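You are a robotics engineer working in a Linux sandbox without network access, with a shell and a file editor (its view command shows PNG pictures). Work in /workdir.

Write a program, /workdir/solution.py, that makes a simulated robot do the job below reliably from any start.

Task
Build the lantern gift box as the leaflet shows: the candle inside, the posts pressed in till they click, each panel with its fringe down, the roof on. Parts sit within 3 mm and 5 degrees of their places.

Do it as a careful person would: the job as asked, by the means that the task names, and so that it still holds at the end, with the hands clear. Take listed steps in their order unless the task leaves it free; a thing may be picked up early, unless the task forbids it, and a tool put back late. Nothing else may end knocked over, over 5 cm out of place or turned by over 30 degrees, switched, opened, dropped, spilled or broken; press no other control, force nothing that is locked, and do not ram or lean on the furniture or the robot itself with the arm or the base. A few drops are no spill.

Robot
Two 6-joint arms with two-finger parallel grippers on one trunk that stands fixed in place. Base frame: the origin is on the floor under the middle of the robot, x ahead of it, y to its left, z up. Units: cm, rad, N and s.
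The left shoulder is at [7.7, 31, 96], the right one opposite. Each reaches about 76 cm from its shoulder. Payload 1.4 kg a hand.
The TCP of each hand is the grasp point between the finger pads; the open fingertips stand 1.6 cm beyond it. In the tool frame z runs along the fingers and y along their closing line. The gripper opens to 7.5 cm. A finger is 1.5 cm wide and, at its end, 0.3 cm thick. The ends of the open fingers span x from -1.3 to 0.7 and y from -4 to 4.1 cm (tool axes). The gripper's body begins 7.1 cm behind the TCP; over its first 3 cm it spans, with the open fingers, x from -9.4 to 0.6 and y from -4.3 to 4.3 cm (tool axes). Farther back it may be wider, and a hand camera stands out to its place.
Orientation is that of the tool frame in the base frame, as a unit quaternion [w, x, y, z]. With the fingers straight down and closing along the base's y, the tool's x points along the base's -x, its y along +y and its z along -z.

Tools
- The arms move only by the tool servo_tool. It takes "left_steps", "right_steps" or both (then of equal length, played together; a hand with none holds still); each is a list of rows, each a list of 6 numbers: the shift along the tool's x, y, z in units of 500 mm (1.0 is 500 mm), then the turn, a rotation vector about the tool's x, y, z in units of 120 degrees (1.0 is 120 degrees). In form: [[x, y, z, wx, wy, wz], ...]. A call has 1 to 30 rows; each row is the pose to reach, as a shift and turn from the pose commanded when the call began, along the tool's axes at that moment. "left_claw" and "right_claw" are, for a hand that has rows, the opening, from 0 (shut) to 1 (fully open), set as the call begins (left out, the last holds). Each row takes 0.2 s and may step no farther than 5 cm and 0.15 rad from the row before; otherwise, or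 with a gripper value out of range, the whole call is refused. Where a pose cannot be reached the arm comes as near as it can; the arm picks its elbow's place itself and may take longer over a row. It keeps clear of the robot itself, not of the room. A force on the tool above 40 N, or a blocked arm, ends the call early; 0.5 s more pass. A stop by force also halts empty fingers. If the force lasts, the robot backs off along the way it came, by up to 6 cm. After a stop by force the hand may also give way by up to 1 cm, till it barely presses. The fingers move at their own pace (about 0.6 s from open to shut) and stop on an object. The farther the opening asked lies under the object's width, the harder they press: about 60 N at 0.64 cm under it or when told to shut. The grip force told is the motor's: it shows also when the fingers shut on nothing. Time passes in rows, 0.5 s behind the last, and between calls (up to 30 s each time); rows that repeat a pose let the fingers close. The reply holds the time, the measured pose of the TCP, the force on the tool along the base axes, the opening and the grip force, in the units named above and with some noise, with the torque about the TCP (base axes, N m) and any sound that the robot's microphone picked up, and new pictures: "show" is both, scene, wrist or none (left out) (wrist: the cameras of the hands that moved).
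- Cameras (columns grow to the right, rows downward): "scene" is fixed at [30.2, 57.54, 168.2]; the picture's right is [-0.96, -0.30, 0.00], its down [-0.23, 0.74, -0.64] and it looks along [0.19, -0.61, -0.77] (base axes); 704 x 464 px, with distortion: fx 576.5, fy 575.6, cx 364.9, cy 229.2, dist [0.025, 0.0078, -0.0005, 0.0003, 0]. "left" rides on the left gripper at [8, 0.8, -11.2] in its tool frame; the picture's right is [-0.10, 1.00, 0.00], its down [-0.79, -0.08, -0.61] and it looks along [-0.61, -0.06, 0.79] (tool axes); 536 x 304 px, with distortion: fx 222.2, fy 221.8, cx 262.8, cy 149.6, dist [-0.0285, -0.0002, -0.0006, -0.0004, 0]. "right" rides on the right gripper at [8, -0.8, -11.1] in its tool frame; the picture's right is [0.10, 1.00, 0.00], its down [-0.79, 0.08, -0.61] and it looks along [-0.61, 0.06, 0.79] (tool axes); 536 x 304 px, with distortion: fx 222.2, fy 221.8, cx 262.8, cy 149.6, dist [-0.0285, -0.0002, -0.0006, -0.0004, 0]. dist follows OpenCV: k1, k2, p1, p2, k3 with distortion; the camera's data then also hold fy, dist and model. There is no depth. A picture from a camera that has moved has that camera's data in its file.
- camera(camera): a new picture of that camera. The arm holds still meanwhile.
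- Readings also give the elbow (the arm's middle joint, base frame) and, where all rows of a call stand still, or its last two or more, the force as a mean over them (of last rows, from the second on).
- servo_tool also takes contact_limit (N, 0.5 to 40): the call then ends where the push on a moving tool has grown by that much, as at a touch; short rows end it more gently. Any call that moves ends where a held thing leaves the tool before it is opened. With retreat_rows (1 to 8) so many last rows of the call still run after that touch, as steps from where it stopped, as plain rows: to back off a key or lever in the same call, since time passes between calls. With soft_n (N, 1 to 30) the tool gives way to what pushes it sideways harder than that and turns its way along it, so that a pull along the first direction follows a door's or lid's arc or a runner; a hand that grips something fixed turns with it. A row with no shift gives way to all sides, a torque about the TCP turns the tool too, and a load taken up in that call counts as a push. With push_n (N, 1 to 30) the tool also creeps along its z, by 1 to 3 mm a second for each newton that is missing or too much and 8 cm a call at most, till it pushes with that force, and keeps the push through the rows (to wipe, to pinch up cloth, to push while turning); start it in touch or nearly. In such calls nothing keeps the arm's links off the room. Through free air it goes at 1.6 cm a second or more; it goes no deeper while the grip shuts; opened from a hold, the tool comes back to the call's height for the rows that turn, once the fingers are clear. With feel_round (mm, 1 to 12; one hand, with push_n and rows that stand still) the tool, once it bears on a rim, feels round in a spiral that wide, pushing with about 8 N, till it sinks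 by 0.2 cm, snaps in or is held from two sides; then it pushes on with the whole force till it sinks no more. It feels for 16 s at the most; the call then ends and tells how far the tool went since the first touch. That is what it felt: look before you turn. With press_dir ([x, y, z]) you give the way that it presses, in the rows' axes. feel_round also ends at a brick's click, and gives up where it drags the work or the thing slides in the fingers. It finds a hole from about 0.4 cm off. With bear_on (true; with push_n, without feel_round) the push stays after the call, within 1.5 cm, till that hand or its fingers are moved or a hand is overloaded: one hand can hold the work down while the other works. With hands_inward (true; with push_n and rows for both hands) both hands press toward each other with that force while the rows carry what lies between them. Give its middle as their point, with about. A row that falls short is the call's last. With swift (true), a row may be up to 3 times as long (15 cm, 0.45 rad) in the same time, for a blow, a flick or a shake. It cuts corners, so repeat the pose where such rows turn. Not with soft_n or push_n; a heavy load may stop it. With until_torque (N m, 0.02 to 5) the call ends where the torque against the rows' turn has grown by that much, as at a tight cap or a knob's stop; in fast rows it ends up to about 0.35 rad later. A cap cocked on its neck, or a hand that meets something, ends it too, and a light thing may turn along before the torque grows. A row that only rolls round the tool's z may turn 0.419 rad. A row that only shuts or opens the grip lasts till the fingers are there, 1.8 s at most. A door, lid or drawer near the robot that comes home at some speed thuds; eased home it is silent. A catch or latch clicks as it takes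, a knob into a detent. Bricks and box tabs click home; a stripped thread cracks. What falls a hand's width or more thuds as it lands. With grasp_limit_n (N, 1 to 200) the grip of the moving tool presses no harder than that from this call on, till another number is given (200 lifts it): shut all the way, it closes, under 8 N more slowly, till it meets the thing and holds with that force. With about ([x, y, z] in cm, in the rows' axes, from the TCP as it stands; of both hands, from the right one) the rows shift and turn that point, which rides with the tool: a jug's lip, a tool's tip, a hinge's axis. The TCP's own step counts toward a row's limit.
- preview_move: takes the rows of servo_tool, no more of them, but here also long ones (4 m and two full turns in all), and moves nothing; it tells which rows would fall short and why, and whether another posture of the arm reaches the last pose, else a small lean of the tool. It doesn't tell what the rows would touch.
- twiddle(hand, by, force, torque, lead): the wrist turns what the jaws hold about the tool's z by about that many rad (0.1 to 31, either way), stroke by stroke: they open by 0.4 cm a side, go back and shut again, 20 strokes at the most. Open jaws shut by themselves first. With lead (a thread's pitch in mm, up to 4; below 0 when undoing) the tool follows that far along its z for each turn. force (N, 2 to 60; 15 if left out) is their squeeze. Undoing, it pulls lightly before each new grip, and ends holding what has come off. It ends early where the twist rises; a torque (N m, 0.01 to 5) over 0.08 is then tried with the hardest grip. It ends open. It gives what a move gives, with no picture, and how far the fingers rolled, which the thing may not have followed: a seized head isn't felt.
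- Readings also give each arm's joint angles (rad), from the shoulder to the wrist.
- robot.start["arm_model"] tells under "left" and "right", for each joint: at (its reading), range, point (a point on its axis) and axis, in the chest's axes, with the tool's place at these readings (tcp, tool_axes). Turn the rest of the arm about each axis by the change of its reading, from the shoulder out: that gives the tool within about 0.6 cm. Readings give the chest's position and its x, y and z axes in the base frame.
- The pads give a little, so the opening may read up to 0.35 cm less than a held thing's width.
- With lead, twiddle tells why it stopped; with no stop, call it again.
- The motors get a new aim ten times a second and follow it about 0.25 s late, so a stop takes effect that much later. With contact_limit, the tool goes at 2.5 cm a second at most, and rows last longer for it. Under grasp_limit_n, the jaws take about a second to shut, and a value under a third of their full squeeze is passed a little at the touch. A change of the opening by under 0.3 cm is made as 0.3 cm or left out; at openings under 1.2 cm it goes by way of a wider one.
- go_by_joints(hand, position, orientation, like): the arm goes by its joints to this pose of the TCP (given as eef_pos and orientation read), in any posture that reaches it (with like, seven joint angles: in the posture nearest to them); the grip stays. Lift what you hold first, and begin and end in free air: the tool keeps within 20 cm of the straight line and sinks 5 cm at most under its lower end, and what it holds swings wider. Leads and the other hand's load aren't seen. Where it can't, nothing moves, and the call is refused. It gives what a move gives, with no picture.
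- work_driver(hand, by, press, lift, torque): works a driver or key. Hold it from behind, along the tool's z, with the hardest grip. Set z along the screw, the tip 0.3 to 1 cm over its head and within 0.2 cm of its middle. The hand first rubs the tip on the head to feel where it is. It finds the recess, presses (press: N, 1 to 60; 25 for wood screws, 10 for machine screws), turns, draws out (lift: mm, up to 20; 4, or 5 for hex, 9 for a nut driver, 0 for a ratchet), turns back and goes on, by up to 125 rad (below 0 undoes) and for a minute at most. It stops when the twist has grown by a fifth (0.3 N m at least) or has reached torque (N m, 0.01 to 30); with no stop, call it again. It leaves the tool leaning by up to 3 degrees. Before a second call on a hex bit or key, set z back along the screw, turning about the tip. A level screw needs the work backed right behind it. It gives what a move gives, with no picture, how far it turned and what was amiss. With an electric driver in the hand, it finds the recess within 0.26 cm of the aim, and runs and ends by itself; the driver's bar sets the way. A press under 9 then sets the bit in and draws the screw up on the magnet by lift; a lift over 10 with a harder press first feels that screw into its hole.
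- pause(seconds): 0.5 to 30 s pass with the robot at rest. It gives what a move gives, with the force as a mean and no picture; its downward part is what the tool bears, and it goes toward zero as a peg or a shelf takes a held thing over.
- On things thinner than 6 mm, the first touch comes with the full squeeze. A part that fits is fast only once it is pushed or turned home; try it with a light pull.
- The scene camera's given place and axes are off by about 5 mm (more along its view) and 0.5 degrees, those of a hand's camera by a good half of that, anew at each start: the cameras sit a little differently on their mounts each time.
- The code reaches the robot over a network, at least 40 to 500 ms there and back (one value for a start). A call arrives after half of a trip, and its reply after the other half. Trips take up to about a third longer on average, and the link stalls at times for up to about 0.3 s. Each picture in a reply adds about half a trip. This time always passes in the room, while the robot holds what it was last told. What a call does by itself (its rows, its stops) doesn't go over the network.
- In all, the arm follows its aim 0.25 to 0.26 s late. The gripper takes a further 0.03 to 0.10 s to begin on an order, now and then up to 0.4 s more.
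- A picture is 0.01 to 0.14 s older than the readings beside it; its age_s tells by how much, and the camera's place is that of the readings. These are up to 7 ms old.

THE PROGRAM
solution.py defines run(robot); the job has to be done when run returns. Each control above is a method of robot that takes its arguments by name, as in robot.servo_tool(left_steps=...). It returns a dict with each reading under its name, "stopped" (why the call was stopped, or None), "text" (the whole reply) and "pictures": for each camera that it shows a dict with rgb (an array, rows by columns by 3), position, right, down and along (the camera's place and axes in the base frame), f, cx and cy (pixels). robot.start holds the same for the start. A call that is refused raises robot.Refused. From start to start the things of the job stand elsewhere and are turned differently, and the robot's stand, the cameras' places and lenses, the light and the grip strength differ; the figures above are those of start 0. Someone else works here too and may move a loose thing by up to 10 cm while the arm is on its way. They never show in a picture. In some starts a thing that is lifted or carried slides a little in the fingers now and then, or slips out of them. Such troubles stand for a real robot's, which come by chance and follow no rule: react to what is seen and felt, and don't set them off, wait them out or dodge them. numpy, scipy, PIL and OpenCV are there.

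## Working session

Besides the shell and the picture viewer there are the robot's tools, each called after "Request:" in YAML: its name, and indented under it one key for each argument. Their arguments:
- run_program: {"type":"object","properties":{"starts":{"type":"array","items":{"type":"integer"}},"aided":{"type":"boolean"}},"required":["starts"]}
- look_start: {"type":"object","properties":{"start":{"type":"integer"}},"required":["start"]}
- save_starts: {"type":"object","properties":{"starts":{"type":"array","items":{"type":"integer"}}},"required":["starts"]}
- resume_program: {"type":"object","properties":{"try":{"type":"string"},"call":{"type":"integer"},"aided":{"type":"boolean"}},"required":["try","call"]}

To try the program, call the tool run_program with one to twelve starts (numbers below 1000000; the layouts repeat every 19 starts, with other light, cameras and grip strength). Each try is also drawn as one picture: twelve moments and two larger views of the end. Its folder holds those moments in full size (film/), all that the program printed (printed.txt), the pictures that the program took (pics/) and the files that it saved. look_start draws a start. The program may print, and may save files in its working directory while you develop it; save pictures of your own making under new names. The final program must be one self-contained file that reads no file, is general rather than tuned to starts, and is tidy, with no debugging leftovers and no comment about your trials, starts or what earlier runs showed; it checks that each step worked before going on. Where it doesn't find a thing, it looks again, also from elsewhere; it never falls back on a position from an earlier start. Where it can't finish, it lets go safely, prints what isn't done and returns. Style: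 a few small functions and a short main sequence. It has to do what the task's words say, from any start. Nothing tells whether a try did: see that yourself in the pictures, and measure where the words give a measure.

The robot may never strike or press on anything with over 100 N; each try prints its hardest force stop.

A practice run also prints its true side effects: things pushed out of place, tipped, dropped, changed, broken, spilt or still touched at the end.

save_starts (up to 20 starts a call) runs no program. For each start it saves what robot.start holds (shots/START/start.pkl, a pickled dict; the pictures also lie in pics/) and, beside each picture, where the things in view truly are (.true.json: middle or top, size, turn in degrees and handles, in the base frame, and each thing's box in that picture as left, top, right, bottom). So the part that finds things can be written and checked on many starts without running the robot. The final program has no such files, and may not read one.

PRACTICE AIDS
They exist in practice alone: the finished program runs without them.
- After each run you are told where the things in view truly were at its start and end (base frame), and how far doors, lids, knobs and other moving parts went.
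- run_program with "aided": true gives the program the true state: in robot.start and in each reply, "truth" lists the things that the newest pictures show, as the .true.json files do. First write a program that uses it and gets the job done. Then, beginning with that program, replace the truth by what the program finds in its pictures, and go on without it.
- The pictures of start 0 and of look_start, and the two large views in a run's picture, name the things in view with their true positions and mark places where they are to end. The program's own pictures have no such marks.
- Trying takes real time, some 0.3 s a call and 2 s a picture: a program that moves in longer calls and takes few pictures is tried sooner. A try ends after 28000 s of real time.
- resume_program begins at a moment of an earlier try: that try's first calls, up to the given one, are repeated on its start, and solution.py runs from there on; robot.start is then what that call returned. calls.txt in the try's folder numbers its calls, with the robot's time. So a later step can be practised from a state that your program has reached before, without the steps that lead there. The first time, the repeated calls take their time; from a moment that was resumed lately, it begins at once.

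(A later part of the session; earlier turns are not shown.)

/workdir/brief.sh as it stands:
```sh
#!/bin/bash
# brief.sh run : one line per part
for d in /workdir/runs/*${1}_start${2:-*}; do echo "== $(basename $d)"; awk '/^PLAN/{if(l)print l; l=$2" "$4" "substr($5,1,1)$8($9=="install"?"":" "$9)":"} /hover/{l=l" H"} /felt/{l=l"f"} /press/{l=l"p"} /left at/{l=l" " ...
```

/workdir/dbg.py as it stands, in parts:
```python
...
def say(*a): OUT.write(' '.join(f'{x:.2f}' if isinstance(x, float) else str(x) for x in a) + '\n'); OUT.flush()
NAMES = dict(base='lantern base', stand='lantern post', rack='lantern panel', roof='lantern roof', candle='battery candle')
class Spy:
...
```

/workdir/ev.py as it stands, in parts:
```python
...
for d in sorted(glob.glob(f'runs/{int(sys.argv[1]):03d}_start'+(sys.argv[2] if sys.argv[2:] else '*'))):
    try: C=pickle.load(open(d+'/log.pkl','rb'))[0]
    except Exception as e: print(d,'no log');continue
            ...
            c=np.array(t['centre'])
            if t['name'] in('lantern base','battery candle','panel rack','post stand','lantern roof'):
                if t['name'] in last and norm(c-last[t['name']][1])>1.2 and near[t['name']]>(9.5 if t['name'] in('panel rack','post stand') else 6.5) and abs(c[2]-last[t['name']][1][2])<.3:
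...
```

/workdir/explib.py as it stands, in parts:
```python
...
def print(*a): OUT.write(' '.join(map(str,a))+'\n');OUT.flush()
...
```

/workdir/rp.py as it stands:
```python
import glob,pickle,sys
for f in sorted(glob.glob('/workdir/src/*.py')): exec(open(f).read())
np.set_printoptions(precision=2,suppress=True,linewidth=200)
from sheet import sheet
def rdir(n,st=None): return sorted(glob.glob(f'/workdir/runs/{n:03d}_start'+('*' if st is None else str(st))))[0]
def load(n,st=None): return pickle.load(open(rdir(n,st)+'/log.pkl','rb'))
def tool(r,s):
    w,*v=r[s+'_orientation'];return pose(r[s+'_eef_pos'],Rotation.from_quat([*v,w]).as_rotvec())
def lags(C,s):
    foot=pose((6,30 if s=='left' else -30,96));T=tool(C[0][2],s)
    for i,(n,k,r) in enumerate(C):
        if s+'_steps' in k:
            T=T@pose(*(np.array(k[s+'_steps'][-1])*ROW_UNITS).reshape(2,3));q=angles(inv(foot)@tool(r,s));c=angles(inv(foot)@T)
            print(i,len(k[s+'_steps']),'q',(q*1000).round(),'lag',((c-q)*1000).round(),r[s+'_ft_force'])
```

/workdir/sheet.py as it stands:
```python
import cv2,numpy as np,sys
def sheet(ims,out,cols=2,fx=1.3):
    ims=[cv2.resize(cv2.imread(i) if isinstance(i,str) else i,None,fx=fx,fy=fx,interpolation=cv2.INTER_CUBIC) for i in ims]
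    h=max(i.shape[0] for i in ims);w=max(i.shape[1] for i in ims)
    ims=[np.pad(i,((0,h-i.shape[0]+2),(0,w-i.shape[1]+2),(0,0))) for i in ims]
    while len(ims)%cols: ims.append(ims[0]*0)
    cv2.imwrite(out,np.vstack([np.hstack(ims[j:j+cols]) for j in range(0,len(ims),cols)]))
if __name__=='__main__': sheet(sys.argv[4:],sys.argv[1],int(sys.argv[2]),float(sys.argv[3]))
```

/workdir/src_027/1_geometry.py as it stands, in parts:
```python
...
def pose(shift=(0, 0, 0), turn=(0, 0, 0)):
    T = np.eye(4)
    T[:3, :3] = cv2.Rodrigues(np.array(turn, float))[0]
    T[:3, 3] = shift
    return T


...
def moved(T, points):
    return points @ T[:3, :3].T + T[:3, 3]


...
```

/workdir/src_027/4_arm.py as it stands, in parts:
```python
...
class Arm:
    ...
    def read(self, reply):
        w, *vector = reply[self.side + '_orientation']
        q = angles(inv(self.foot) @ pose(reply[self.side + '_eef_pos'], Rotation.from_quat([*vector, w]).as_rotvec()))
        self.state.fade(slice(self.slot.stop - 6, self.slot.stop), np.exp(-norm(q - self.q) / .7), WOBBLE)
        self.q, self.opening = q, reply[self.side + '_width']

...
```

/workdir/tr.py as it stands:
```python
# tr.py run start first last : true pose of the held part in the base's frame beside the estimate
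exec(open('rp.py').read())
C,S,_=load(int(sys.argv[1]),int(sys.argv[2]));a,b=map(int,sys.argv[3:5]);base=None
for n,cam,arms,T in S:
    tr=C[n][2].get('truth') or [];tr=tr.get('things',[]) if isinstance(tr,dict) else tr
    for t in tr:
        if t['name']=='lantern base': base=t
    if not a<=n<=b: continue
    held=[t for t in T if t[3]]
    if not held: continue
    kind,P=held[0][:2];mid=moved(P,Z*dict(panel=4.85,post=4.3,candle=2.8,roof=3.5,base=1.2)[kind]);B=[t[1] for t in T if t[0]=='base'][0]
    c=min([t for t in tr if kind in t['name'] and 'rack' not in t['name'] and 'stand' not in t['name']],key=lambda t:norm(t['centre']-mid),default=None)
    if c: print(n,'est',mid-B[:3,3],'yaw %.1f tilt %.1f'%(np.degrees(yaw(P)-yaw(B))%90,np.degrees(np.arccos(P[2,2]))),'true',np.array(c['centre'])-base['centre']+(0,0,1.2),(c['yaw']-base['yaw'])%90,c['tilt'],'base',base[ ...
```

```bash
cd /workdir; ./brief.sh 027 | sed 's/clock None //; s/panel/pa/g; s/post/po/g'; python3 ev.py 027 | cut -c1-100 | grep -v 'slide' | paste -sd' ' | tr -s ' '; cat > ok.py <<'EOF'
# ok.py RUN : from the truth of an aided run, every part's last seen place in the base's frame
exec(open('rp.py').read())
for d in sorted(glob.glob(f'runs/{int(sys.argv[1]):03d}_start*')):
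    C=pickle.load(open(d+'/log.pkl','rb'))[0];seen={};hold={}
    for n,k,r in C:
        T=r.get('truth') or [];T=T.get('things',[]) if isinstance(T,dict) else T
        B=[t for t in T if t['name']=='lantern base']
        for t in T:
            if t['name'] in('panel rack','post stand'): hold.setdefault(t['name'],[t,t])[1]=t
            if B and t['name'] in('lantern post','lantern panel','battery candle','lantern roof'):
                p=moved(inv(pose(B[0]['centre'],Z*np.radians(B[0]['yaw']))),np.array(t['centre']));cell=(p[:2]/4.6).round()
                if abs(p[:2]).max()<5.5 and p[2]<dict(post=6.5,panel=7,candle=4.5,roof=15)[t['name'].split()[1]]:
                    seen[t['name'].split()[1],*cell]=(norm(np.r_[p[:2]-cell*4.6,p[2]-dict(post=5.5,panel=6,candle=3.3,roof=13.9)[t['name'].split()[1]]]),t['tilt'])
    print(d[5:],len(seen),'worst %.2f cm tilt %d'%tuple(np.max(list(seen.values()),0)),*['%s %.1fcm %d°'%(k[6:] if k[1]=='a' else k[5:],norm(np.subtract(a['centre'],b['centre'])),b['yaw']-a['yaw']) for k,(a,b) in hold.items()])
EOF
python3 ok.py 27
```

```text
== 027_start114
16 base r10 carry:|   ! 28 stopped in row 6 (right hand): the held thing left the tool; the commanded pose is now the measured on|TROUBLE the base slipped out|33 base l10 carry:|52 candle l45 carry:|69 candle l10: H 0.94|90 po r15: Hpp 0.98|115 po r20: Hf 0.97|136 po r15: Hf 0.97|156 po r20: Hfp 1.00|179 pa l10 drag:|195 pa l10: H 0.94|218 pa l10: H 0.94|239 pa l20: H 1.00|263 pa l10 drag:|278 pa l15: H 0.88|300 roof r20: H 0.85|calls 329 cpu 80.13|
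== 027_start116
16 base r35 carry:|   ! 28 stopped in row 6 (right hand): the held thing left the tool; the commanded pose is now the measured on|TROUBLE the base slipped out|33 base l25 carry:|52 candle l10: H 0.82|75 po r15 drag:|90 po r15 drag:|103 po l20: Hp 0.99|129 po l25: Hfpp 0.98|155 po l20: Hf 0.99|176 po r15 drag:|190 po r25: Hf Hf 0.98|220 pa l20 drag:|236 pa l10: H 0.96|260 pa l10: H 1.00|284 pa l25: H 0.94|306 pa l10 drag:|319 pa l15: H 0.94|342 roof r15 carry:|361 roof l10: H 0.86|calls 389 cpu 175.87|
== 027_start117
16 base l10 carry:|36 candle l10: H 0.94|59 po r15: Hfp 0.99|85 po r15: Hf Hf 0.97|122 po r15: Hf Hfpp 0.99|166 po r15: Hf Hf 1.00|212 pa l10 drag:|231 pa l10: H 1.00|261 pa l20: H H 0.95|309 pa l20: H 0.78|338 pa l10 drag:|353 pa l10: H 1.00|374 roof r15: H 0.87|calls 403 cpu 73.91|
== 027_start119
17 base l25 carry:|38 candle l40 carry:|57 candle l10: H 0.89|80 po l15: Hfp 0.88|105 po l15: Hfppp 0.88|128 po l15: Hfpp 0.97|152 po l15: Hpp 0.99|174 pa l10: H 1.00|194 pa l10: H 0.97|215 pa l10: H H 1.00|245 pa l10: H 0.89|268 roof r10 carry:|288 roof l30: H 0.80|calls 318 cpu 103.99|
== 027_start121
16 base l10 carry:|35 candle l20: H 0.89|62 po r25 drag:|79 po l15: Hfpp 0.95|106 po l15: Hpp 0.84|132 po l25: Hfp 0.98|154 po l20 drag:|170 po l20: Hfppp 0.97|198 pa l10: H 1.00|223 pa l10: H 0.92|246 pa l10: H 1.00|267 pa l10: H 0.89|288 roof r10 carry:|306 roof l30: H 0.80|calls 338 cpu 89.53|
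== 027_start126
16 base r10 carry:|TROUBLE the base has moved|26 base r10 carry:|45 candle l30 carry:|64 candle l10: H 0.93|85 po r15: Hpp 0.97|110 po r20: Hf 0.97|132 po r20: Hpp 0.99|156 po r30: Hfpp 1.00|183 pa l10: H 1.00|208 pa l10: H 0.96|229 pa l20: H 0.91|251 pa l20: H 0.92|273 roof r50 carry:|296 roof r10: H 0.86|calls 324 cpu 90.45|
== 027_start127
16 base l10 carry:|   ! 30 stopped in row 4 (left hand): the held thing left the tool; the commanded pose is now the measured one|TROUBLE the base slipped out|33 base l10 carry:|51 candle l25: H H 0.83|92 po r50 drag:|107 po r20: Hpp 0.97|133 po r25: Hf 0.99|153 po r30: Hf 1.00|178 po r40 drag:|191 po r45: Hp 0.97|219 pa l10: H H H 0.97|270 pa l10: H H H 1.00|319 pa l15: H H 0.91|354 pa l15: H H 0.94|390 roof r10: H 0.88|calls 416 cpu 247.33|
== 027_start128
16 base l10 carry:|TROUBLE the base has moved|24 base l30 carry:|43 candle l50 carry:|62 candle l10: H 0.95|82 po r20: Hp 0.99|110 po r15: Hf 0.99|134 po r25: Hf 0.99|154 po r30: Hf 1.00|179 pa l10: H H 0.88|211 pa l10: H 0.91|233 pa l10: H H H H H H H H H H H|TROUBLE out of reach|364 pa l10: H 0.88|378 pa l25: H 0.94|399 roof r10: H 0.95|calls 429 cpu 106.40|
== 027_start133
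16 base l10 carry:|TROUBLE the base has moved|24 base l10 carry:|42 candle l45 carry:|61 candle l10: H 0.84|82 po r15: Hf Hp 0.97|126 po r15: Hf 0.97|151 po r20: Hf 0.99|173 po r20: Hf 0.98|197 pa l10 drag:|215 pa l10: H 0.94|239 pa l10: H 0.91|262 pa l15: H 0.91|288 pa l10 drag:|302 pa l15: H 0.67|324 roof r20: H 0.83|calls 356 cpu 79.06|
== 027_start135
16 base r35 carry:|36 candle l10: H 0.83|62 po r15 drag:|80 po r15 drag:|93 po l20: Hfpp 0.97|118 po l25: Hpp 0.99|142 po l20: Hf Hpp 0.97|183 po r15 drag:|199 po r25: Hf 1.00|221 pa l20 drag:|238 pa l10: H 0.93|260 pa l15: H 1.00|284 pa l25: H 0.97|309 pa l10 drag:|323 pa l15: H 1.00|344 roof r15 carry:|362 roof l10: H 0.81|calls 391 cpu 136.88|
== 027_start138
16 base l25 carry:|37 candle l40 carry:|58 candle l10: H 0.92|82 po l15: Hppp 0.92|105 po l15: Hfpp 0.92|129 po l15: Hf 0.99|151 po l15: Hppp 0.97|174 pa l10: H 1.00|195 pa l10: H 1.00|216 pa l10: H 1.00|238 pa l10: H 0.85|261 roof r10 carry:|281 roof l30: H 0.85|calls 310 cpu 97.38|
== 027_start146
16 base l10 carry:|36 candle l20:|TROUBLE the candle has moved|44 candle l10: H 0.76|TROUBLE the stand is out of reach|TROUBLE the stand is out of reach|73 po r50 drag:|88 po r25 drag:|101 po r30: Hf 0.86|125 po r25: Hf Hf 0.97|164 po r30: Hf 0.99|188 po r45 drag:|201 po r45: Hfpp 1.00|224 pa l10: H H 0.94|258 pa l10: H H H H H 0.73|330 pa l10: H 0.91|359 pa l15: H 0.85|382 roof r20: H 0.82|calls 412 cpu 196.31|
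027_start114 LEFT 28 MOVED panel rack 190-191 [50.8 20.8]->[47.8 22.8] yaw -121.0->-121.0 027_start116 LEFT 28 027_start117 MOVED panel rack 226-227 [59.7 24.9]->[50.7 28.1] yaw -109.0->-108.0 027_start119 027_start121 027_start126 027_start127 LEFT 30 027_start128 MOVED lantern base 20-21 [58. 8.6]->[61.1 8.3] yaw -173.0->-172.0 027_start133 MOVED lantern base 19-20 [44.3 1. ]->[39.7 4.7] yaw -176.0->-174.0 MOVED panel rack 210-211 [50.8 20.8]->[47.6 22.8] yaw -121.0->-121.0 027_start135 MOVED panel rack 233-234 [57.6 12.5]->[48.2 10.3] yaw -79.0->-79.0 027_start138 027_start146
027_start114 10 worst 0.14 cm tilt 0 rack 2.4cm 1° stand 0.4cm 0°
027_start116 10 worst 0.10 cm tilt 0 stand 1.8cm 1° rack 2.5cm -1°
027_start117 10 worst 0.12 cm tilt 0 rack 2.2cm 1° stand 0.5cm 0°
027_start119 10 worst 0.14 cm tilt 0 stand 0.4cm 1° rack 0.2cm 0°
027_start121 10 worst 0.10 cm tilt 0 rack 0.2cm 0° stand 2.0cm -1°
027_start126 10 worst 0.14 cm tilt 0 rack 0.2cm 0° stand 0.7cm 1°
027_start127 10 worst 0.14 cm tilt 0 rack 0.2cm -1° stand 2.1cm -2°
027_start128 10 worst 0.14 cm tilt 0 stand 0.6cm -1° rack 0.3cm -1°
027_start133 10 worst 0.12 cm tilt 0 stand 0.3cm -1° rack 1.7cm 1°
027_start135 10 worst 0.10 cm tilt 0 stand 2.1cm 1° rack 2.5cm 0°
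027_start138 10 worst 0.14 cm tilt 0 stand 0.3cm 1° rack 0.2cm 0°
027_start146 10 worst 0.14 cm tilt 0 rack 0.3cm -1° stand 2.2cm 7°
```

```bash
cd /workdir; python3 - <<'EOF'
exec(open('rp.py').read())
def base(r): return [(t['centre'],t['yaw'],t['tilt']) for t in r.get('truth',[]) if 'base' in t['name']]
for run,st,n,s in((27,114,28,'right'),(27,116,28,'right'),(27,127,30,'left'),(21,100,31,'left'),(21,108,30,'left'),(27,135,28,'right'),(27,146,30,'left'),(27,119,31,'left'),(27,138,30,'left')):
    C=load(run,st)[0];print(st,'took',[l.strip() for l in open(rdir(run,st)+'/out.txt') if 'took base' in l][0])
    for i in (n-3,n-1,n):
        r=C[i][2];print('   ',i,len(C[i][1].get(s+'_steps',[])),r['clock'],r[s+'_eef_pos'],r[s+'_width'],r[s+'_grip_force'],base(r),r.get('heard',''))
EOF
python3 ev.py 027 | grep -E 'start|slide' | cut -c1-70 | awk '/start/{printf "\n%s",$1} /slide/{printf " %s%s",$2,$3}'
```

```text
114 took took base 4.11 [ 0.    0.02  0.13  0.77 -0.81  0.47]
    25 1 61.5 [44.81, -3.97, 77.38] 4.11 59.8 [([44.3, 1.0, 75.2], -176.0, 0)] 
    27 1 63.4 [44.17, -4.58, 78.42] 4.11 60.2 [([43.6, 0.3, 76.0], -176.0, 2)] 
    28 7 66.1 [37.9, -4.92, 81.45] 0.0 45.8 [([40.2, 0.4, 75.2], -179.0, 0)] 
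116 took took base 4.06 [ 0.64  0.02  0.19  0.63  1.05 -0.26]
    25 1 85.8 [51.72, -2.48, 77.82] 4.06 59.0 [([52.3, -7.3, 75.2], -86.0, 0)] 
    27 1 88.1 [50.75, -2.93, 78.22] 4.06 59.2 [([51.2, -7.7, 75.5], -86.0, 3)] 
    28 30 90.4 [51.23, -2.84, 94.29] 0.0 41.0 [([50.4, -6.9, 75.2], -78.0, 0)] 
127 took took base 4.11 [ 0.08  0.06  0.12  0.03 -0.17 -0.3 ]
    27 1 96.9 [41.58, 8.59, 77.41] 4.11 56.5 [([41.6, 4.2, 75.2], 178.0, 0)] 
    29 1 99.2 [40.83, 9.13, 78.47] 4.11 57.2 [([40.7, 4.8, 76.1], 178.0, 2)] 
    30 7 101.5 [39.25, 7.49, 81.76] 0.0 30.5 [([41.0, 5.4, 75.2], 176.0, 0)] 
100 took took base 4.09 [ 0.47  0.06  0.05  0.41  1.23 -0.03]
    28 1 99.5 [60.76, 20.12, 77.51] 4.09 55.1 [([62.3, 24.3, 75.2], -20.0, 0)] 
    30 1 101.8 [59.56, 20.32, 77.94] 4.09 54.9 [([60.9, 24.5, 75.5], -20.0, 2)] 
    31 27 104.6 [56.83, 23.18, 91.39] 0.0 43.0 [([61.3, 27.5, 75.2], -15.0, 0)] 
108 took took base 4.11 [ 0.2  -0.02  0.28  0.17  0.48  0.29]
    27 1 94.8 [41.45, 8.53, 77.37] 4.11 57.1 [([41.6, 4.2, 75.2], 178.0, 0)] 
    29 1 97.0 [40.61, 9.12, 78.21] 4.11 56.7 [([40.6, 4.9, 75.8], 178.0, 3)] 
    30 3 98.7 [37.06, 11.85, 79.45] 0.59 0.0 [([40.3, 5.4, 75.2], 179.0, 0)] 
135 took took base 4.06 [ 0.48 -0.08  0.12 -0.04  1.4   0.12]
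    25 1 87.6 [51.52, -2.3, 77.78] 4.06 58.5 [([52.3, -7.2, 75.2], -86.0, 0)] 
    27 1 90.0 [50.41, -2.71, 78.02] 4.06 59.0 [([51.1, -7.6, 75.4], -86.0, 1)] 
    28 30 97.3 [27.72, 24.55, 82.08] 4.06 58.9 [([32.8, 24.0, 78.3], 0.0, 4)] 
146 took took base 4.10 [ 0.11  0.02  0.17 -0.06  0.15 -0.39]
    27 1 93.0 [41.56, 8.56, 77.4] 4.1 57.2 [([41.6, 4.2, 75.2], 178.0, 0)] 
    29 1 95.1 [40.75, 9.13, 78.35] 4.1 57.3 [([40.6, 4.9, 75.9], 178.0, 2)] 
    30 5 97.1 [36.88, 11.82, 79.33] 4.1 57.5 [([36.8, 7.4, 77.0], 179.0, 2)] 
119 took took base 4.09 [ 0.81 -0.05  0.2   0.93  1.73  0.13]
    28 1 98.6 [61.03, 20.07, 77.45] 4.09 54.6 [([62.3, 24.4, 75.2], -20.0, 0)] 
    30 1 100.8 [59.61, 20.24, 77.7] 4.09 54.8 [([60.8, 24.6, 75.3], -20.0, 1)] 
    31 30 108.0 [28.38, 29.17, 84.02] 4.09 54.6 [([32.5, 29.3, 81.7], -90.0, 2)] 
138 took took base 4.08 [ 0.83  0.01  0.18  1.12  1.64 -0.1 ]
    27 1 97.3 [61.13, 20.03, 77.46] 4.08 55.4 [([62.3, 24.3, 75.2], -20.0, 0)] 
    29 1 99.5 [59.7, 20.23, 77.73] 4.08 54.6 [([60.7, 24.5, 75.4], -20.0, 1)] 
    30 30 106.6 [28.13, 29.59, 80.81] 4.08 54.9 [([32.3, 29.8, 78.6], -90.0, 2)] 

027_start114
027_start116
027_start117 post198 panel277 roof388 roof390
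027_start119 base30 candle67 panel237 roof300
027_start121
027_start126
027_start127 candle69 candle80 candle84 panel295 panel380 roof402
027_start128 panel255 panel276
027_start133 roof337
027_start135 base27 post171
027_start138 base29
027_start146 panel283 roof394
```

```bash
cd /workdir; awk '/^PLAN/{p=($2==233)} p' runs/027_start128/out.txt | grep -E 'PLAN|took|hover|down|end| r .*held|TROU' | sed 's/ba0.*pa/pa/; s/aim.*drift/dr/' | tr -s ' ' | cut -c1-90 | head -48; python3 tr.py 27 128 240 300 | cut -c1-90 | awk 'NR%2'
```

```text
PLAN 233 t541 panel left 0.15 lean 10 install [54.85 28.41] [ 0. -4.6]
 took panel 0.20 [-0.11 0.05 -0.14 0.04 0.17 0.07]
 hover [-0.04 -0.07 10.57 -0.04 0.1 -0.02] dr [0. 0.]
 down [-0.01 0.03 9.59 0.2 -0.14 -0.01]
 end [ 0.03 -0.03 9.61 0.15 0.02 0. ]
 look 255 r pa0.98 held [ 0.23 -0.01 -0.09 0.19 0.56 0.76]
 hover [-0.02 0.01 10.54 0.05 -0.17 -0.4 ] dr [-0.01 0.02]
 down [ 0.1 -0.04 9.42 0.07 -0.09 0.09]
 end [ 0.14 -0.01 9.49 0.12 -0.44 0.07]
 look 266 r pa0.95 held [ 0.32 -0.04 0.03 0.24 1.79 1.7 ]
 hover [-0.05 0.06 10.75 -0.12 -0.26 -0.19] dr [ 0.05 -0.01]
 down [-0.04 0.06 9.49 0.55 -0.32 0.3 ]
 end [-0.02 0.1 9.52 0.76 -0.46 0.24]
 look 276 r pa0.93 held [-0.19 -0.05 0.15 0.12 3.34 1.15]
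 hover [-0.01 -0.13 10.56 0.24 -2.04 0.62] dr [0.06 0. ]
 down [ 0.23 -0.03 9.41 0.33 -0.81 0.16]
 end [ 0.28 -0.02 9.46 0.34 -1.18 0.31]
 look 284 r pa1.00 held [ 0.09 -0.05 0.02 0.18 1.72 1.29]
 hover [-0.18 0.03 10.52 0.06 0.29 0.21] dr [0.19 0.05]
 down [-0.14 0.18 9.68 0.39 -0.35 0.33]
 end [-0.09 0.11 9.68 0.34 -0.15 0.23]
 look 292 r pa1.00 held [ 0.15 -0.05 0.13 0.07 1.26 0.64]
 hover [-0.17 -0.15 10.52 -0.44 0.28 -0.22] dr [0.06 0.09]
 down [-0.11 -0.03 8.43 0.43 -0.11 -0.05]
 end [-0.11 -0.01 5.52 0.47 0.13 -0.14]
 look 302 r pa0.98 held [ 0.02 -0.05 0.07 -0.01 1.84 0.57]
 hover [ 0.16 -0.17 10.65 0.03 -0.39 -0.16] dr [0.09 0.09]
 down [ 0.29 -0.08 9.36 0.57 -0.78 0.05]
 end [ 0.33 -0.07 9.4 0.52 -1.03 0. ]
 look 312 r pa0.95 held [-0.02 -0.04 -0.01 0.09 1.42 1.11]
 hover [-0.2 0.08 10.6 -0.13 -1.05 0.26] dr [0.18 0.09]
 down [-0.14 0.08 9.66 0.4 -0.79 0.47]
 end [-0.14 0.1 9.66 0.33 -0.67 0.46]
 look 320 r pa1.00 held [ 0.08 -0.04 0.14 0.17 1.2 0.57]
 hover [-0.2 -0.22 10.6 0.34 -0.16 0.31] dr [0.12 0.04]
 down [-0.18 -0.18 9.85 0.41 -0.09 0.32]
 end [-0.08 -0.22 9.9 0.48 -0.17 0.12]
 look 328 r pa1.00 held [-0.24 -0.04 -0.01 -0.02 1.22 0.53]
 hover [ 0.13 0.02 10.6 0.1 0.02 0.19] dr [0.07 0.04]
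 down [ 0.26 -0.02 9.43 0.58 -0.62 0.32]
 end [ 0.25 0.02 9.46 0.54 -0.74 0.29]
 look 338 r pa0.95 held [-0.09 -0.02 0.01 0.01 0.58 0.67]
 hover [ 0.05 0.02 2.14 -0.21 -0.06 -0.1 ] dr [0. 0.]
 down [-0.04 0.07 1.71 0.21 -0.18 0.35]
 end [-0.03 0.06 1.74 0.24 -0.24 0.49]
TROUBLE out of reach
 look 364 r st1.00 ra0.95 pa0.96 held [-0.03 -0.01 -0.08 0.05 -0.85 0.06]
243 est [21.47 23.89  7.41] yaw 62.2 tilt 0.6 true [21.5 23.7  7.4] 62.0 1 base [32.2, 4.5
248 est [-4.67  0.03 17.82] yaw 90.0 tilt 0.1 true [-4.7  0.3 17.9] 89.0 0 base [32.2, 4.5
255 est [-4.68  0.41 18.04] yaw 89.2 tilt 1.5 true [-4.7  0.3 18.1] 89.0 0 base [32.2, 4.5
260 est [-4.59  0.05 17.79] yaw 89.6 tilt 0.2 true [-4.6  0.  17.9] 0.0 3 base [32.2, 4.5]
266 est [-4.71  0.   18.29] yaw 89.2 tilt 0.5 true [-4.7 -0.2 18.4] 0.0 3 base [32.2, 4.5]
270 est [-4.53  0.08 18.  ] yaw 89.8 tilt 0.3 true [-4.5 -0.1 18.2] 1.0 4 base [32.2, 4.5]
276 est [-4.59 -0.3  18.04] yaw 1.1 tilt 0.7 true [-4.6 -0.1 18.2] 2.0 4 base [32.2, 4.5] 
280 est [-4.65 -0.17 16.71] yaw 0.3 tilt 1.2 true [-4.6 -0.1 16.9] 1.0 3 base [32.2, 4.5] 
286 est [-4.57  0.17 17.77] yaw 0.2 tilt 0.3 true [-4.5  0.1 17.9] 1.0 2 base [32.2, 4.5] 
292 est [-4.48  0.13 18.1 ] yaw 0.6 tilt 0.4 true [-4.5  0.2 18.3] 1.0 2 base [32.2, 4.5] 
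298 est [-4.65  0.11 12.77] yaw 89.9 tilt 0.5 true [-4.7  0.2 13. ] 0.0 2 base [32.2, 4.5]
```

```bash
cd /workdir && ls && wc -l src/*.py && cat mk.sh && cat src/1_geometry.py src/2_filter.py
```

```text
a.py
ba.py
brief.sh
crop.py
dbg.py
dev.py
dry.py
e.py
e_full.py
ed.py
ev.py
explib.py
fr.py
ka.py
kin.py
lg.py
mk.sh
mock.py
ok.py
pics
raw.py
reach.py
replay.py
rp.py
runs
sheet.py
shots
show.sh
solution.py
src
src_015
src_018
src_019
src_020
src_027
src_old
start0
t1.py
t10.py
t2.py
t3.py
t4.py
t5.py
t6.py
t7.py
t8.py
t9.py
tab.py
tk.py
tr.py
tx.py
v
vis0.py
  142 src/1_geometry.py
   71 src/2_filter.py
  224 src/3_vision.py
  204 src/4_arm.py
  203 src/5_bench.py
  142 src/6_plan.py
  241 src/7_job.py
 1227 total
#!/bin/bash
# mk.sh [experiment.py] : builds solution.py with the debug wrapper; mk.sh final : without
cd /workdir
if [ "$1" = final ]; then cat src/*.py | grep -v '#D$' > solution.py; else cat src/*.py $1 dbg.py > solution.py; fi
"""Builds the lantern gift box: candle, four posts, four panels, roof.

One Kalman filter holds the places of all things and the errors of both arms and all cameras.
It is fed with the edges of known shapes in the pictures. Units: cm, rad, N.
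"""
from collections import namedtuple
from contextlib import suppress
from copy import deepcopy
from functools import lru_cache
from itertools import product

import cv2
import numpy as np
from numpy.linalg import inv, norm
from scipy.spatial import ConvexHull
from scipy.spatial.transform import Rotation

X, Y, Z = np.eye(3)
QUARTER = np.pi / 2
TABLE = 74.0


class Trouble(Exception):
    """A step did not work."""


# ---------------------------------------------------------------- frames

def pose(shift=(0, 0, 0), turn=(0, 0, 0)):
    T = np.eye(4)
    T[:3, :3] = cv2.Rodrigues(np.array(turn, float))[0]
    T[:3, 3] = shift
    return T


def twist(T):
    return np.r_[T[:3, 3], Rotation.from_matrix(T[:3, :3]).as_rotvec()]


def moved(T, points):
    return points @ T[:3, :3].T + T[:3, 3]


def adjoint(T):
    R = T[:3, :3]
    return np.block([[R, np.cross(T[:3, 3], R.T).T], [0 * R, R]])


def yaw(T):
    return np.arctan2(T[1, 0], T[0, 0])


def raised(T, height):
    return pose(height * Z) @ T


def turns(count, whole=2 * np.pi):
    return [pose(turn=whole * k / count * Z) for k in range(count)]


def grid(xs, ys):
    return np.array([(x, y, 0) for x in xs for y in ys])


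# ---------------------------------------------------------------- shapes

BLUE, RED, MAROON, DARK, WOOD, GOLD, CREAM, BROWN, WAX, IVORY, HAND = range(11)
TINT = np.array([[.50, .62, .76], [.62, .11, .15], [.26, .04, .07], [.09, .06, .07], [.66, .56, .42],
                 [.62, .48, .17], [.53, .45, .33], [.31, .20, .12], [.68, .67, .62], [.72, .66, .53], [0, 0, 0]])
LATITUDE = np.array([.08, .6, .6, .5, .14, .4, .2, .2, .1, .2, 1])
CORNERS = np.array([(1, 1), (-1, 1), (-1, -1), (1, -1)])


class Solid:
    """The convex body between two rings of corners, with points along its edges."""

    def __init__(self, lower, upper, top, side=None):
        self.corners = np.vstack([lower, upper])
        self.planes = np.unique(ConvexHull(self.corners).equations.round(6), axis=0)
        self.colours = np.where(self.planes[:, 2] > .5, top, top if side is None else side)
        starts = np.vstack([lower, upper, lower])
        spans = np.vstack([np.roll(lower, 1, 0), np.roll(upper, 1, 0), upper]) - starts
        self.outline = np.array([[*(start + span * (i + 1) / (n + 1)), *span / norm(span)]
                                 for start, span in zip(starts, spans)
                                 for n in [int(norm(span) / .33) + (.25 < norm(span) < .33) * 2] for i in range(n)])


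def distance(points, solids):
    """How far the nearest of the points is from the solids."""
    return min((points @ solid.planes[:, :3].T + solid.planes[:, 3]).max(1).min(initial=9) for solid in solids)


def ring(wide, deep, z, at=(0, 0)):
    return np.c_[CORNERS * (wide, deep) / 2 + at, [z] * 4]


def circle(radius, z):
    angles = np.arange(16) * np.pi / 8
    return np.c_[radius * np.cos(angles), radius * np.sin(angles), [z] * 16]


def box(wide, deep, low, high, *colours, at=(0, 0)):
    return Solid(ring(wide, deep, low, at), ring(wide, deep, high, at), *colours)


def taper(low_width, low, high_width, high, colour):
    return Solid(ring(low_width, low_width, low), ring(high_width, high_width, high), colour)


def turned(colour, *profile):
    """A round body with these pairs of radius and height."""
    return [Solid(circle(*lower), circle(*upper), colour) for lower, upper in zip(profile, profile[1:])]


DECK, FLOOR, SOCKET, POST, TENON, PANEL, RIM = 2.4, 1.6, 4.6, 10.0, 1.4, 9.7, .8
WALLS = [((4.1, 12.56), (s * 4.23, 0)) for s in (1, -1)] + [((12.56, 4.1), (0, s * 4.23)) for s in (1, -1)]
SLOPES = [((7, .96), (5, 1.5)), ((5, 1.5), (3, 2.45)), ((3, 2.45), (1.3, 3.95))]
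SHAPES = {
    'base': [box(13.58, 13.58, .32, .98, DARK), box(4.4, 4.4, .98, FLOOR, GOLD),
             *[box(*size, .98, DECK, RED, MAROON, at=at) for size, at in WALLS],
             *[box(1.22, 1.22, 2.3, DECK + .005, DARK, at=at) for at in CORNERS * SOCKET]],
    'stand': [box(10, 10, 0, 2.2, WOOD)],
    'rack': [box(10, 13.9, 0, 2.4, BROWN)],
    'candle': turned(WAX, (1.66, 0), (2.05, .4), (2.05, 3.7)) + turned(GOLD, (.3, 3.4), (.5, 4.3), (.1, 5.6)),
    'post': [box(1.8, 1.8, 0, POST - .15, DARK), box(1.07, 1.07, .15 - TENON, 0, WOOD)],
    'panel': [box(8.1, .3, 0, PANEL, IVORY, CREAM)],
    'roof': [box(12.4, 12.4, 0, RIM, DARK), box(14, 14, RIM, .96, RED),
             *[taper(2 * a, low, 2 * b, high, RED) for (a, low), (b, high) in SLOPES],
             *[Solid(*[ring(.22, .22, z + .07, corner * (a - .1)) for a, z in slope], GOLD)
               for corner, slope in product(CORNERS, SLOPES)],
             *turned(GOLD, (.9, 4.2), (.6, 4.95), (1.05, 5), (1.05, 6.5), (.4, 7))],
}
PERIOD = {'base': QUARTER, 'stand': QUARTER, 'rack': np.pi, 'candle': .3, 'post': QUARTER, 'panel': np.pi, 'roof': QUARTER}

Way = namedtuple('Way', 'grip headings lean symmetry opening width squeeze approach tolerance sinks entered presses', defaults=[()])
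WAYS = {
    'base': Way(FLOOR, 4, .17, 4, 6, 4.1, 200, 2.4, .4, 0, 0),
    'candle': Way(3.1, 12, .17, 12, 6.5, 4, 25, 5, .25, DECK - FLOOR, .3),
    'post': Way(4.8, 4, .26, 4, 3.8, 1.72, 200, 7.7, .25, TENON, .3, (12, 20, 28, 36)),
    'panel': Way(PANEL - 1.5, 2, .17, 2, 2, .21, 200, 4, .2, POST, .8),
    'roof': Way(5.8, 12, .17, 4, 4.5, 2.05, 200, 4, .2, RIM, .3),
}


# ---------------------------------------------------------------- the filter and what it tracks

class Filter:
    """The errors of all frames, with their covariance."""

    def __init__(self):
        self.x, self.P = np.zeros(0), np.zeros((0, 0))

    def add(self, spread):
        first = len(self.x)
        self.x, self.P = np.pad(self.x, (0, len(spread))), np.pad(self.P, (0, len(spread)))
        self.P[first:, first:] = np.diag(np.square(spread))
        return slice(first, len(self.x))

    def fade(self, slot, keep, spread):
        self.x[slot] *= keep
        self.P[slot] *= keep
        self.P[:, slot] *= keep
        self.P[slot, slot] += (1 - keep ** 2) * np.diag(np.square(spread))


class Thing:
    """A frame that stands in the room or rides on another one."""

    def __init__(self, state, kind, parent=None, local=None, spread=(0,) * 6):
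        self.state, self.kind, self.parent, self.local = state, kind, parent, local
        self.slot = state.add(spread)
        self.solids = SHAPES.get(kind, [])
        self.outline = np.vstack([np.zeros((0, 6))] + [solid.outline for solid in self.solids])
        self.foot = np.array([corner for solid in self.solids[:1] for corner in solid.corners[:len(solid.corners) // 2]])
        self.match = self.seen = None
        self.parts, self.bad_grasps, self.drawn = [self], [], 0 * Z
        self.holes = [(parent, local)] if parent else []
        self.lost = local is None

    def pose(self):
        error = self.state.x[self.slot]
        T = self.local @ pose(error[:3], error[3:])
        return self.parent.pose() @ T if self.parent else T

    def jacobian(self):
        J = self.parent.jacobian() if self.parent else np.zeros((6, len(self.state.x)))
        J[:, self.slot] = adjoint(self.pose())
        return J

    def put(self, parent, local, spread):
        self.parent, self.local, self.lost = parent, local, False
        self.state.fade(self.slot, 0, spread)

    def lose(self):
        self.put(None, self.pose(), free(0, 0))
        self.lost = True

    def loosen(self, spread, about=None):
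        """Admits that the thing may have moved, along its own axes or those of the given frame."""
        A = np.eye(6) if about is None else adjoint(inv(self.pose()) @ about)
        self.state.P[self.slot, self.slot] += A * np.square(spread) @ A.T

    def root(self):
        return self.parent.root() if isinstance(self.parent, Thing) else self


def flat(shift, turn):
    """The spread of something that stays on its support."""
    return (shift, shift, 0, 0, 0, turn)


def free(shift, turn):
    return (shift,) * 3 + (turn,) * 3
```

```bash
cd /workdir && cat src/3_vision.py
```

```text
# ---------------------------------------------------------------- seeing

class View:
    """One picture, white-balanced on the table, and what hides things in it."""

    def __init__(self, picture, camera, blinds):
        self.camera, self.blinds = camera, blinds
        self.focal = np.array([picture['f'], picture.get('fy', picture['f'])])
        self.centre = np.array([picture['cx'], picture['cy']])
        self.lens = np.array(picture.get('dist', np.zeros(5)), float)
        image = picture['rgb'].astype(np.float32) / 255
        r, g, b = cv2.split(cv2.blur(image, (5, 5)))
        table = (b > 1.15 * r) & (b < 2.2 * r) & (g > r) & (b > g) & (b > .25)
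        if table.mean() > .02:
            image *= TINT[BLUE] / np.median(image[table], 0)
        self.tones, self.linear, self.soft = tones(image), image ** 2.2, cv2.GaussianBlur(image, (0, 0), 1.2)
        self.image = image  #D
        self.size = np.array(image.shape[1::-1])

    def project(self, points):
        local = moved(inv(self.camera.pose()), points)
        x = local[..., :2] / np.maximum(local[..., 2:], .1)
        r2 = np.minimum((x * x).sum(-1, keepdims=True), 4)
        k1, k2, p1, p2 = self.lens[:4]
        x = x * (1 + k1 * r2 + k2 * r2 * r2 + 2 * (p1 * x[..., 1:] + p2 * x[..., :1])) + r2 * [p2, p1]
        return x * self.focal + self.centre

    def rays(self, pixels):
        x = cv2.undistortPoints(((pixels - self.centre) / self.focal).reshape(-1, 1, 2), np.eye(3), self.lens)
        rays = np.c_[x[:, 0], np.ones(len(x))] @ self.camera.pose()[:3, :3].T
        return rays / norm(rays, axis=1, keepdims=True)

    def shows(self, pixels):
        return ((pixels > 4) & (pixels < self.size - 5)).all(-1)

    def likeness(self, pixels, colours):
        """From 0 to 1: how like these colours the picture is at these pixels."""
        ratio = np.log((sample(self.soft, pixels) + .06) / (TINT[colours] + .06))
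        hue = np.square(np.diff(ratio)).sum(-1) / LATITUDE[colours] ** 2
        return np.exp(-(hue + (ratio.mean(-1) / .6) ** 2) / 2)

    def bare(self, things):
        """The share of these things at which the picture shows the bare table."""
        pixels = self.project(np.vstack([moved(thing.pose(), .75 * solid.outline[:, :3] + .25 * solid.corners.mean(0))
                                         for thing in things for solid in thing.solids]))
        pixels = pixels[self.shows(pixels)]
        return (self.likeness(pixels, BLUE) > .4).mean() if len(pixels) else 0


def tones(colours):
    """Colours on a scale on which shade counts for less than hue."""
    logs = np.log(colours + .3)
    return logs - .4 * logs.mean(-1, keepdims=True)


def sample(image, pixels):
    grid = pixels.reshape(len(pixels), -1, 2).astype(np.float32)
    colours = cv2.remap(image, grid, None, cv2.INTER_LINEAR, borderMode=cv2.BORDER_REPLICATE)
    return colours.reshape(pixels.shape[:-1] + image.shape[2:])


def cast(eye, rays, bodies):
    """Distance and colour of what each ray meets first."""
    depth, colour = np.full(len(rays), 1e3), np.full(len(rays), BLUE)
    for solids, T in bodies:
        origin, local = moved(inv(T), eye), rays @ T[:3, :3]
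        for solid in solids:
            middle = solid.corners.mean(0)
            beside = norm(middle - origin) ** 2 - (local @ (middle - origin)) ** 2
            near = np.flatnonzero(beside < np.square(solid.corners - middle).sum(1).max())
            slope = solid.planes[:, :3] @ local[near].T + 1e-12
            reach = -(solid.planes @ np.r_[origin, 1])[:, None] / slope
            entries = np.where(slope < 0, reach, -1e3)
            entry, leave = entries.max(0), np.where(slope > 0, reach, 1e3).min(0)
            hit = (entry > 0) & (entry < leave) & (entry < depth[near])
            depth[near[hit]], colour[near[hit]] = entry[hit], solid.colours[entries.argmax(0)[hit]]
    return depth, colour


class Edges:
    """The points of a thing's outline that should show a change of colour in a view."""

    def __init__(self, view, thing, bodies):
        self.view, self.thing = view, thing
        T, eye = thing.pose(), view.camera.pose()[:3, 3]
        points = moved(T, thing.outline[:, :3])
        pixels = view.project(points)
        along = view.project(points + .01 * thing.outline[:, 3:] @ T[:3, :3].T) - pixels
        normal = along[:, ::-1] * (1, -1) / (norm(along, axis=1, keepdims=True) + 1e-12)
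        index = np.flatnonzero(view.shows(pixels))
        sides, self.sure = np.zeros((0, 4), int), np.zeros(0, bool)
        if len(index):
            rays = view.rays(pixels[index, None] + normal[index, None] * np.c_[[-1.8, -.15, .15, 1.8]])
            depth, sides = (a.reshape(-1, 4) for a in cast(eye, rays, bodies))
            flip = depth[:, 2] < depth[:, 1]
            sides[flip], normal[index[flip]] = sides[flip, ::-1], -normal[index[flip]]
            inner, front, behind, outer = sides.T
            good = ((inner == front) & (behind == outer) & (front != behind) & (front != HAND)
                    & ((behind != HAND) | (front == IVORY)) & (depth[:, 1:3].min(1) > norm(points[index] - eye, axis=1) - .4))
            ground = eye + rays[::4] * (eye[2] - TABLE) / np.maximum(-rays[::4, 2:], 1e-3)
            self.sure = ((behind != BLUE) | ((ground[:, 0] < 76) & (abs(ground[:, 1]) < 62)))[good]
            index, sides = index[good], sides[good]
        step = tones(TINT[sides[:, 2]]) - tones(TINT[sides[:, 1]])
        self.index, self.normal, self.colour = index, normal[index], sides[:, 1]
        self.step = step / norm(step, axis=1, keepdims=True)

    def locate(self):
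        """The points' pixels, and how these move with the errors in the filter."""
        points = moved(self.thing.pose(), self.thing.outline[self.index, :3])
        pixels, *nudged = self.view.project(points + np.vstack([0 * X, X, Y, Z])[:, None] * 1e-3)
        slope = np.stack([(other - pixels) * 1e3 for other in nudged], 2)
        by_twist = np.concatenate([slope, np.cross(points[:, None], slope)], 2)
        return pixels, by_twist @ (self.thing.jacobian() - self.view.camera.jacobian())

    def measure(self, pixels, reach):
        """How far off the nearest fitting edge in the picture lies, and how clear it is."""
        def profile(image, offsets):
            line = pixels[:, None] + self.normal[:, None] * offsets[..., None]
            return sum(sample(image, line + k * self.normal[:, None, ::-1] * (1, -1)) for k in (-1, 0, 1)) / 3

        offsets = np.arange(-reach - 1.5, reach + 1.6, .5)
        colours = profile(self.view.tones, offsets)
        change = colours[:, 4:] - colours[:, :-4]
        rise = np.maximum((change * self.step[:, None]).sum(2), 0) ** 2 / (norm(change, axis=2) + 1e-6)
        like = self.view.likeness(pixels[:, None] + self.normal[:, None] * offsets[:, None], self.colour[:, None])
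        rise = np.maximum(rise, .25 * (like[:, :-4] - like[:, 4:]))
        peaks = rise[:, 1:-1] * (rise[:, 1:-1] >= rise[:, :-2]) * (rise[:, 1:-1] > rise[:, 2:])
        best = (np.sqrt(peaks) * np.exp(-(offsets[3:-3] / reach) ** 2)).argmax(1)
        off, clear = offsets[3:-3][best], np.clip((peaks[np.arange(len(best)), best] - .035) / .09, 0, 1)
        offsets = np.arange(-3.5, 3.6, .5)
        around = offsets - np.c_[[-.5, 0, .5]]
        for _ in range(2):
            change = around * np.exp(-around ** 2 / 1.3) @ profile(self.view.linear, off[:, None] + offsets)
            left, middle, right = (change * change[:, 1:2]).sum(2).T
            off = off + np.clip((right - left) / 4 / np.maximum(2 * middle - left - right, 1e-9), -.6, .6)
        return off, clear


def best_guess(state, edges):
    """Tries many errors that the filter allows and returns the one that lays the edges best."""
    pixels, J = (np.concatenate(parts) for parts in zip(*[e.locate() for e in edges]))
    normal, step = np.vstack([e.normal for e in edges]), np.vstack([e.step for e in edges])
    some = np.linspace(0, len(pixels) - 1, 160).astype(int)
    pixels, J, normal, step = pixels[some], J[some], normal[some], step[some]
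    across = np.einsum('ni,nik->nk', normal, J)
    variance, modes = np.linalg.eigh(across @ state.P @ across.T)
    wide = variance > len(some)
    if not wide.any():
        return 0
    basis = state.P @ across.T @ modes[:, wide] / np.sqrt(variance[wide])
    size = np.sqrt(variance[wide] / len(some))
    random, soft = np.random.default_rng(0), tones(edges[0].view.soft)
    tries = random.normal(size=(int(min(3000, 100 * size.prod())), len(size))) * 1.4
    for _ in range(3):
        at = pixels + (J @ basis @ tries.T).transpose(2, 0, 1)
        rise = ((sample(soft, at + 1.5 * normal) - sample(soft, at - 1.5 * normal)) * step).sum(2)
        best = tries[np.argsort(.002 * np.square(tries).sum(1) - rise.clip(-.1, .15).mean(1))[:10]]
        tries = np.vstack([best, best.repeat(25, 0) + random.normal(size=(250, len(size))) * 1.5 / size])
    return basis @ best[0]


def fit(view, group, things):
    """Moves the filter so that the group's edges lie on the picture's. Returns which of their points do."""
    state = group[0].state
    start = state.x.copy()

    def visible():
        bodies = view.blinds + [(thing.solids, thing.pose()) for thing in things]
        return [e for e in (Edges(view, thing, bodies) for thing in group) if len(e.index)]

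    edges = visible()
    if sum(len(e.index) for e in edges) < 15:
        return []
    state.x += best_guess(state, edges)
    for reach in (4, 3, 2, 2):
        edges = visible() or edges if reach > 2 else edges
        weight, pull, hits = np.zeros_like(state.P), 0, []
        for e in edges:
            pixels, J = e.locate()
            off, clear = e.measure(pixels, reach)
            J = np.einsum('ni,nik->nk', e.normal, J)
            weighted = J.T * clear / (1 + (off / (.25 * reach)) ** 2)
            weight, pull = weight + weighted @ J, pull + weighted @ off
            hits.append(((abs(off) < 1) & (clear > .3))[e.sure])
        after = np.linalg.solve(np.eye(len(start)) + state.P @ weight, state.P)
        state.x = start + after @ (pull + weight @ (state.x - start))
    state.P = (after + after.T) / 2
    for e, hit in zip(edges, hits):
        e.thing.match = hit.mean() if len(hit) >= 10 else None
    hits = np.concatenate(hits)
    return hits


def agreement(view, bodies, T, shifts):
    """How well the picture's colours agree with these bodies standing on the table at T, for each shift."""
    corners = np.vstack([moved(local, solid.corners) for solids, local in bodies for solid in solids])
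    cloud = np.random.default_rng(0).uniform(corners.min(0) - (2, 2, 0), corners.max(0) + (2, 2, 0), (400, 3))
    eye = view.camera.pose()[:3, 3]
    rays = moved(T, cloud) - eye
    rays /= norm(rays, axis=1, keepdims=True)
    depth, colours = cast(eye, rays, [(solids, T @ local) for solids, local in bodies])
    depth = np.minimum(depth, (eye[2] - TABLE) / np.maximum(-rays[:, 2], .01))
    pixels = view.project(eye + rays * depth[:, None] + shifts[:, None])
    like = np.where(view.shows(pixels), view.likeness(pixels, colours), .2)
    weights = (colours != BLUE) / np.sqrt(np.bincount(colours)[colours])
    return like @ weights / (weights.sum() + 1e-9) * (.5 + like[:, colours == BLUE].mean(1) / 2)


def search(view, bodies, cells, period, taken):
    """The poses on the table, away from the taken places, at which these bodies look most like the picture."""
    def best(places, angles, steps):
        shifts, found = grid(steps, steps), []
        for place in places:
            poses = [pose(place) @ turn for turn in turns(angles, period)]
            vacant = (norm((place + shifts)[:, None] - np.reshape(taken, (-1, 3)), axis=2) > 7).all(1)
            scores = np.array([agreement(view, bodies, T, shifts) for T in poses]) * vacant
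            k, shift = np.unravel_index(scores.argmax(), scores.shape)
            found.append((scores.max(), pose(shifts[shift]) @ poses[k]))
        return sorted(found, key=lambda hit: -hit[0])

    coarse = best(cells[view.shows(view.project(cells))], 2, np.arange(-6, 6, 1.5))
    return best([T[:3, 3] for _, T in coarse[:4]], int(period / .2), np.arange(-2.1, 2.2, .7))
```

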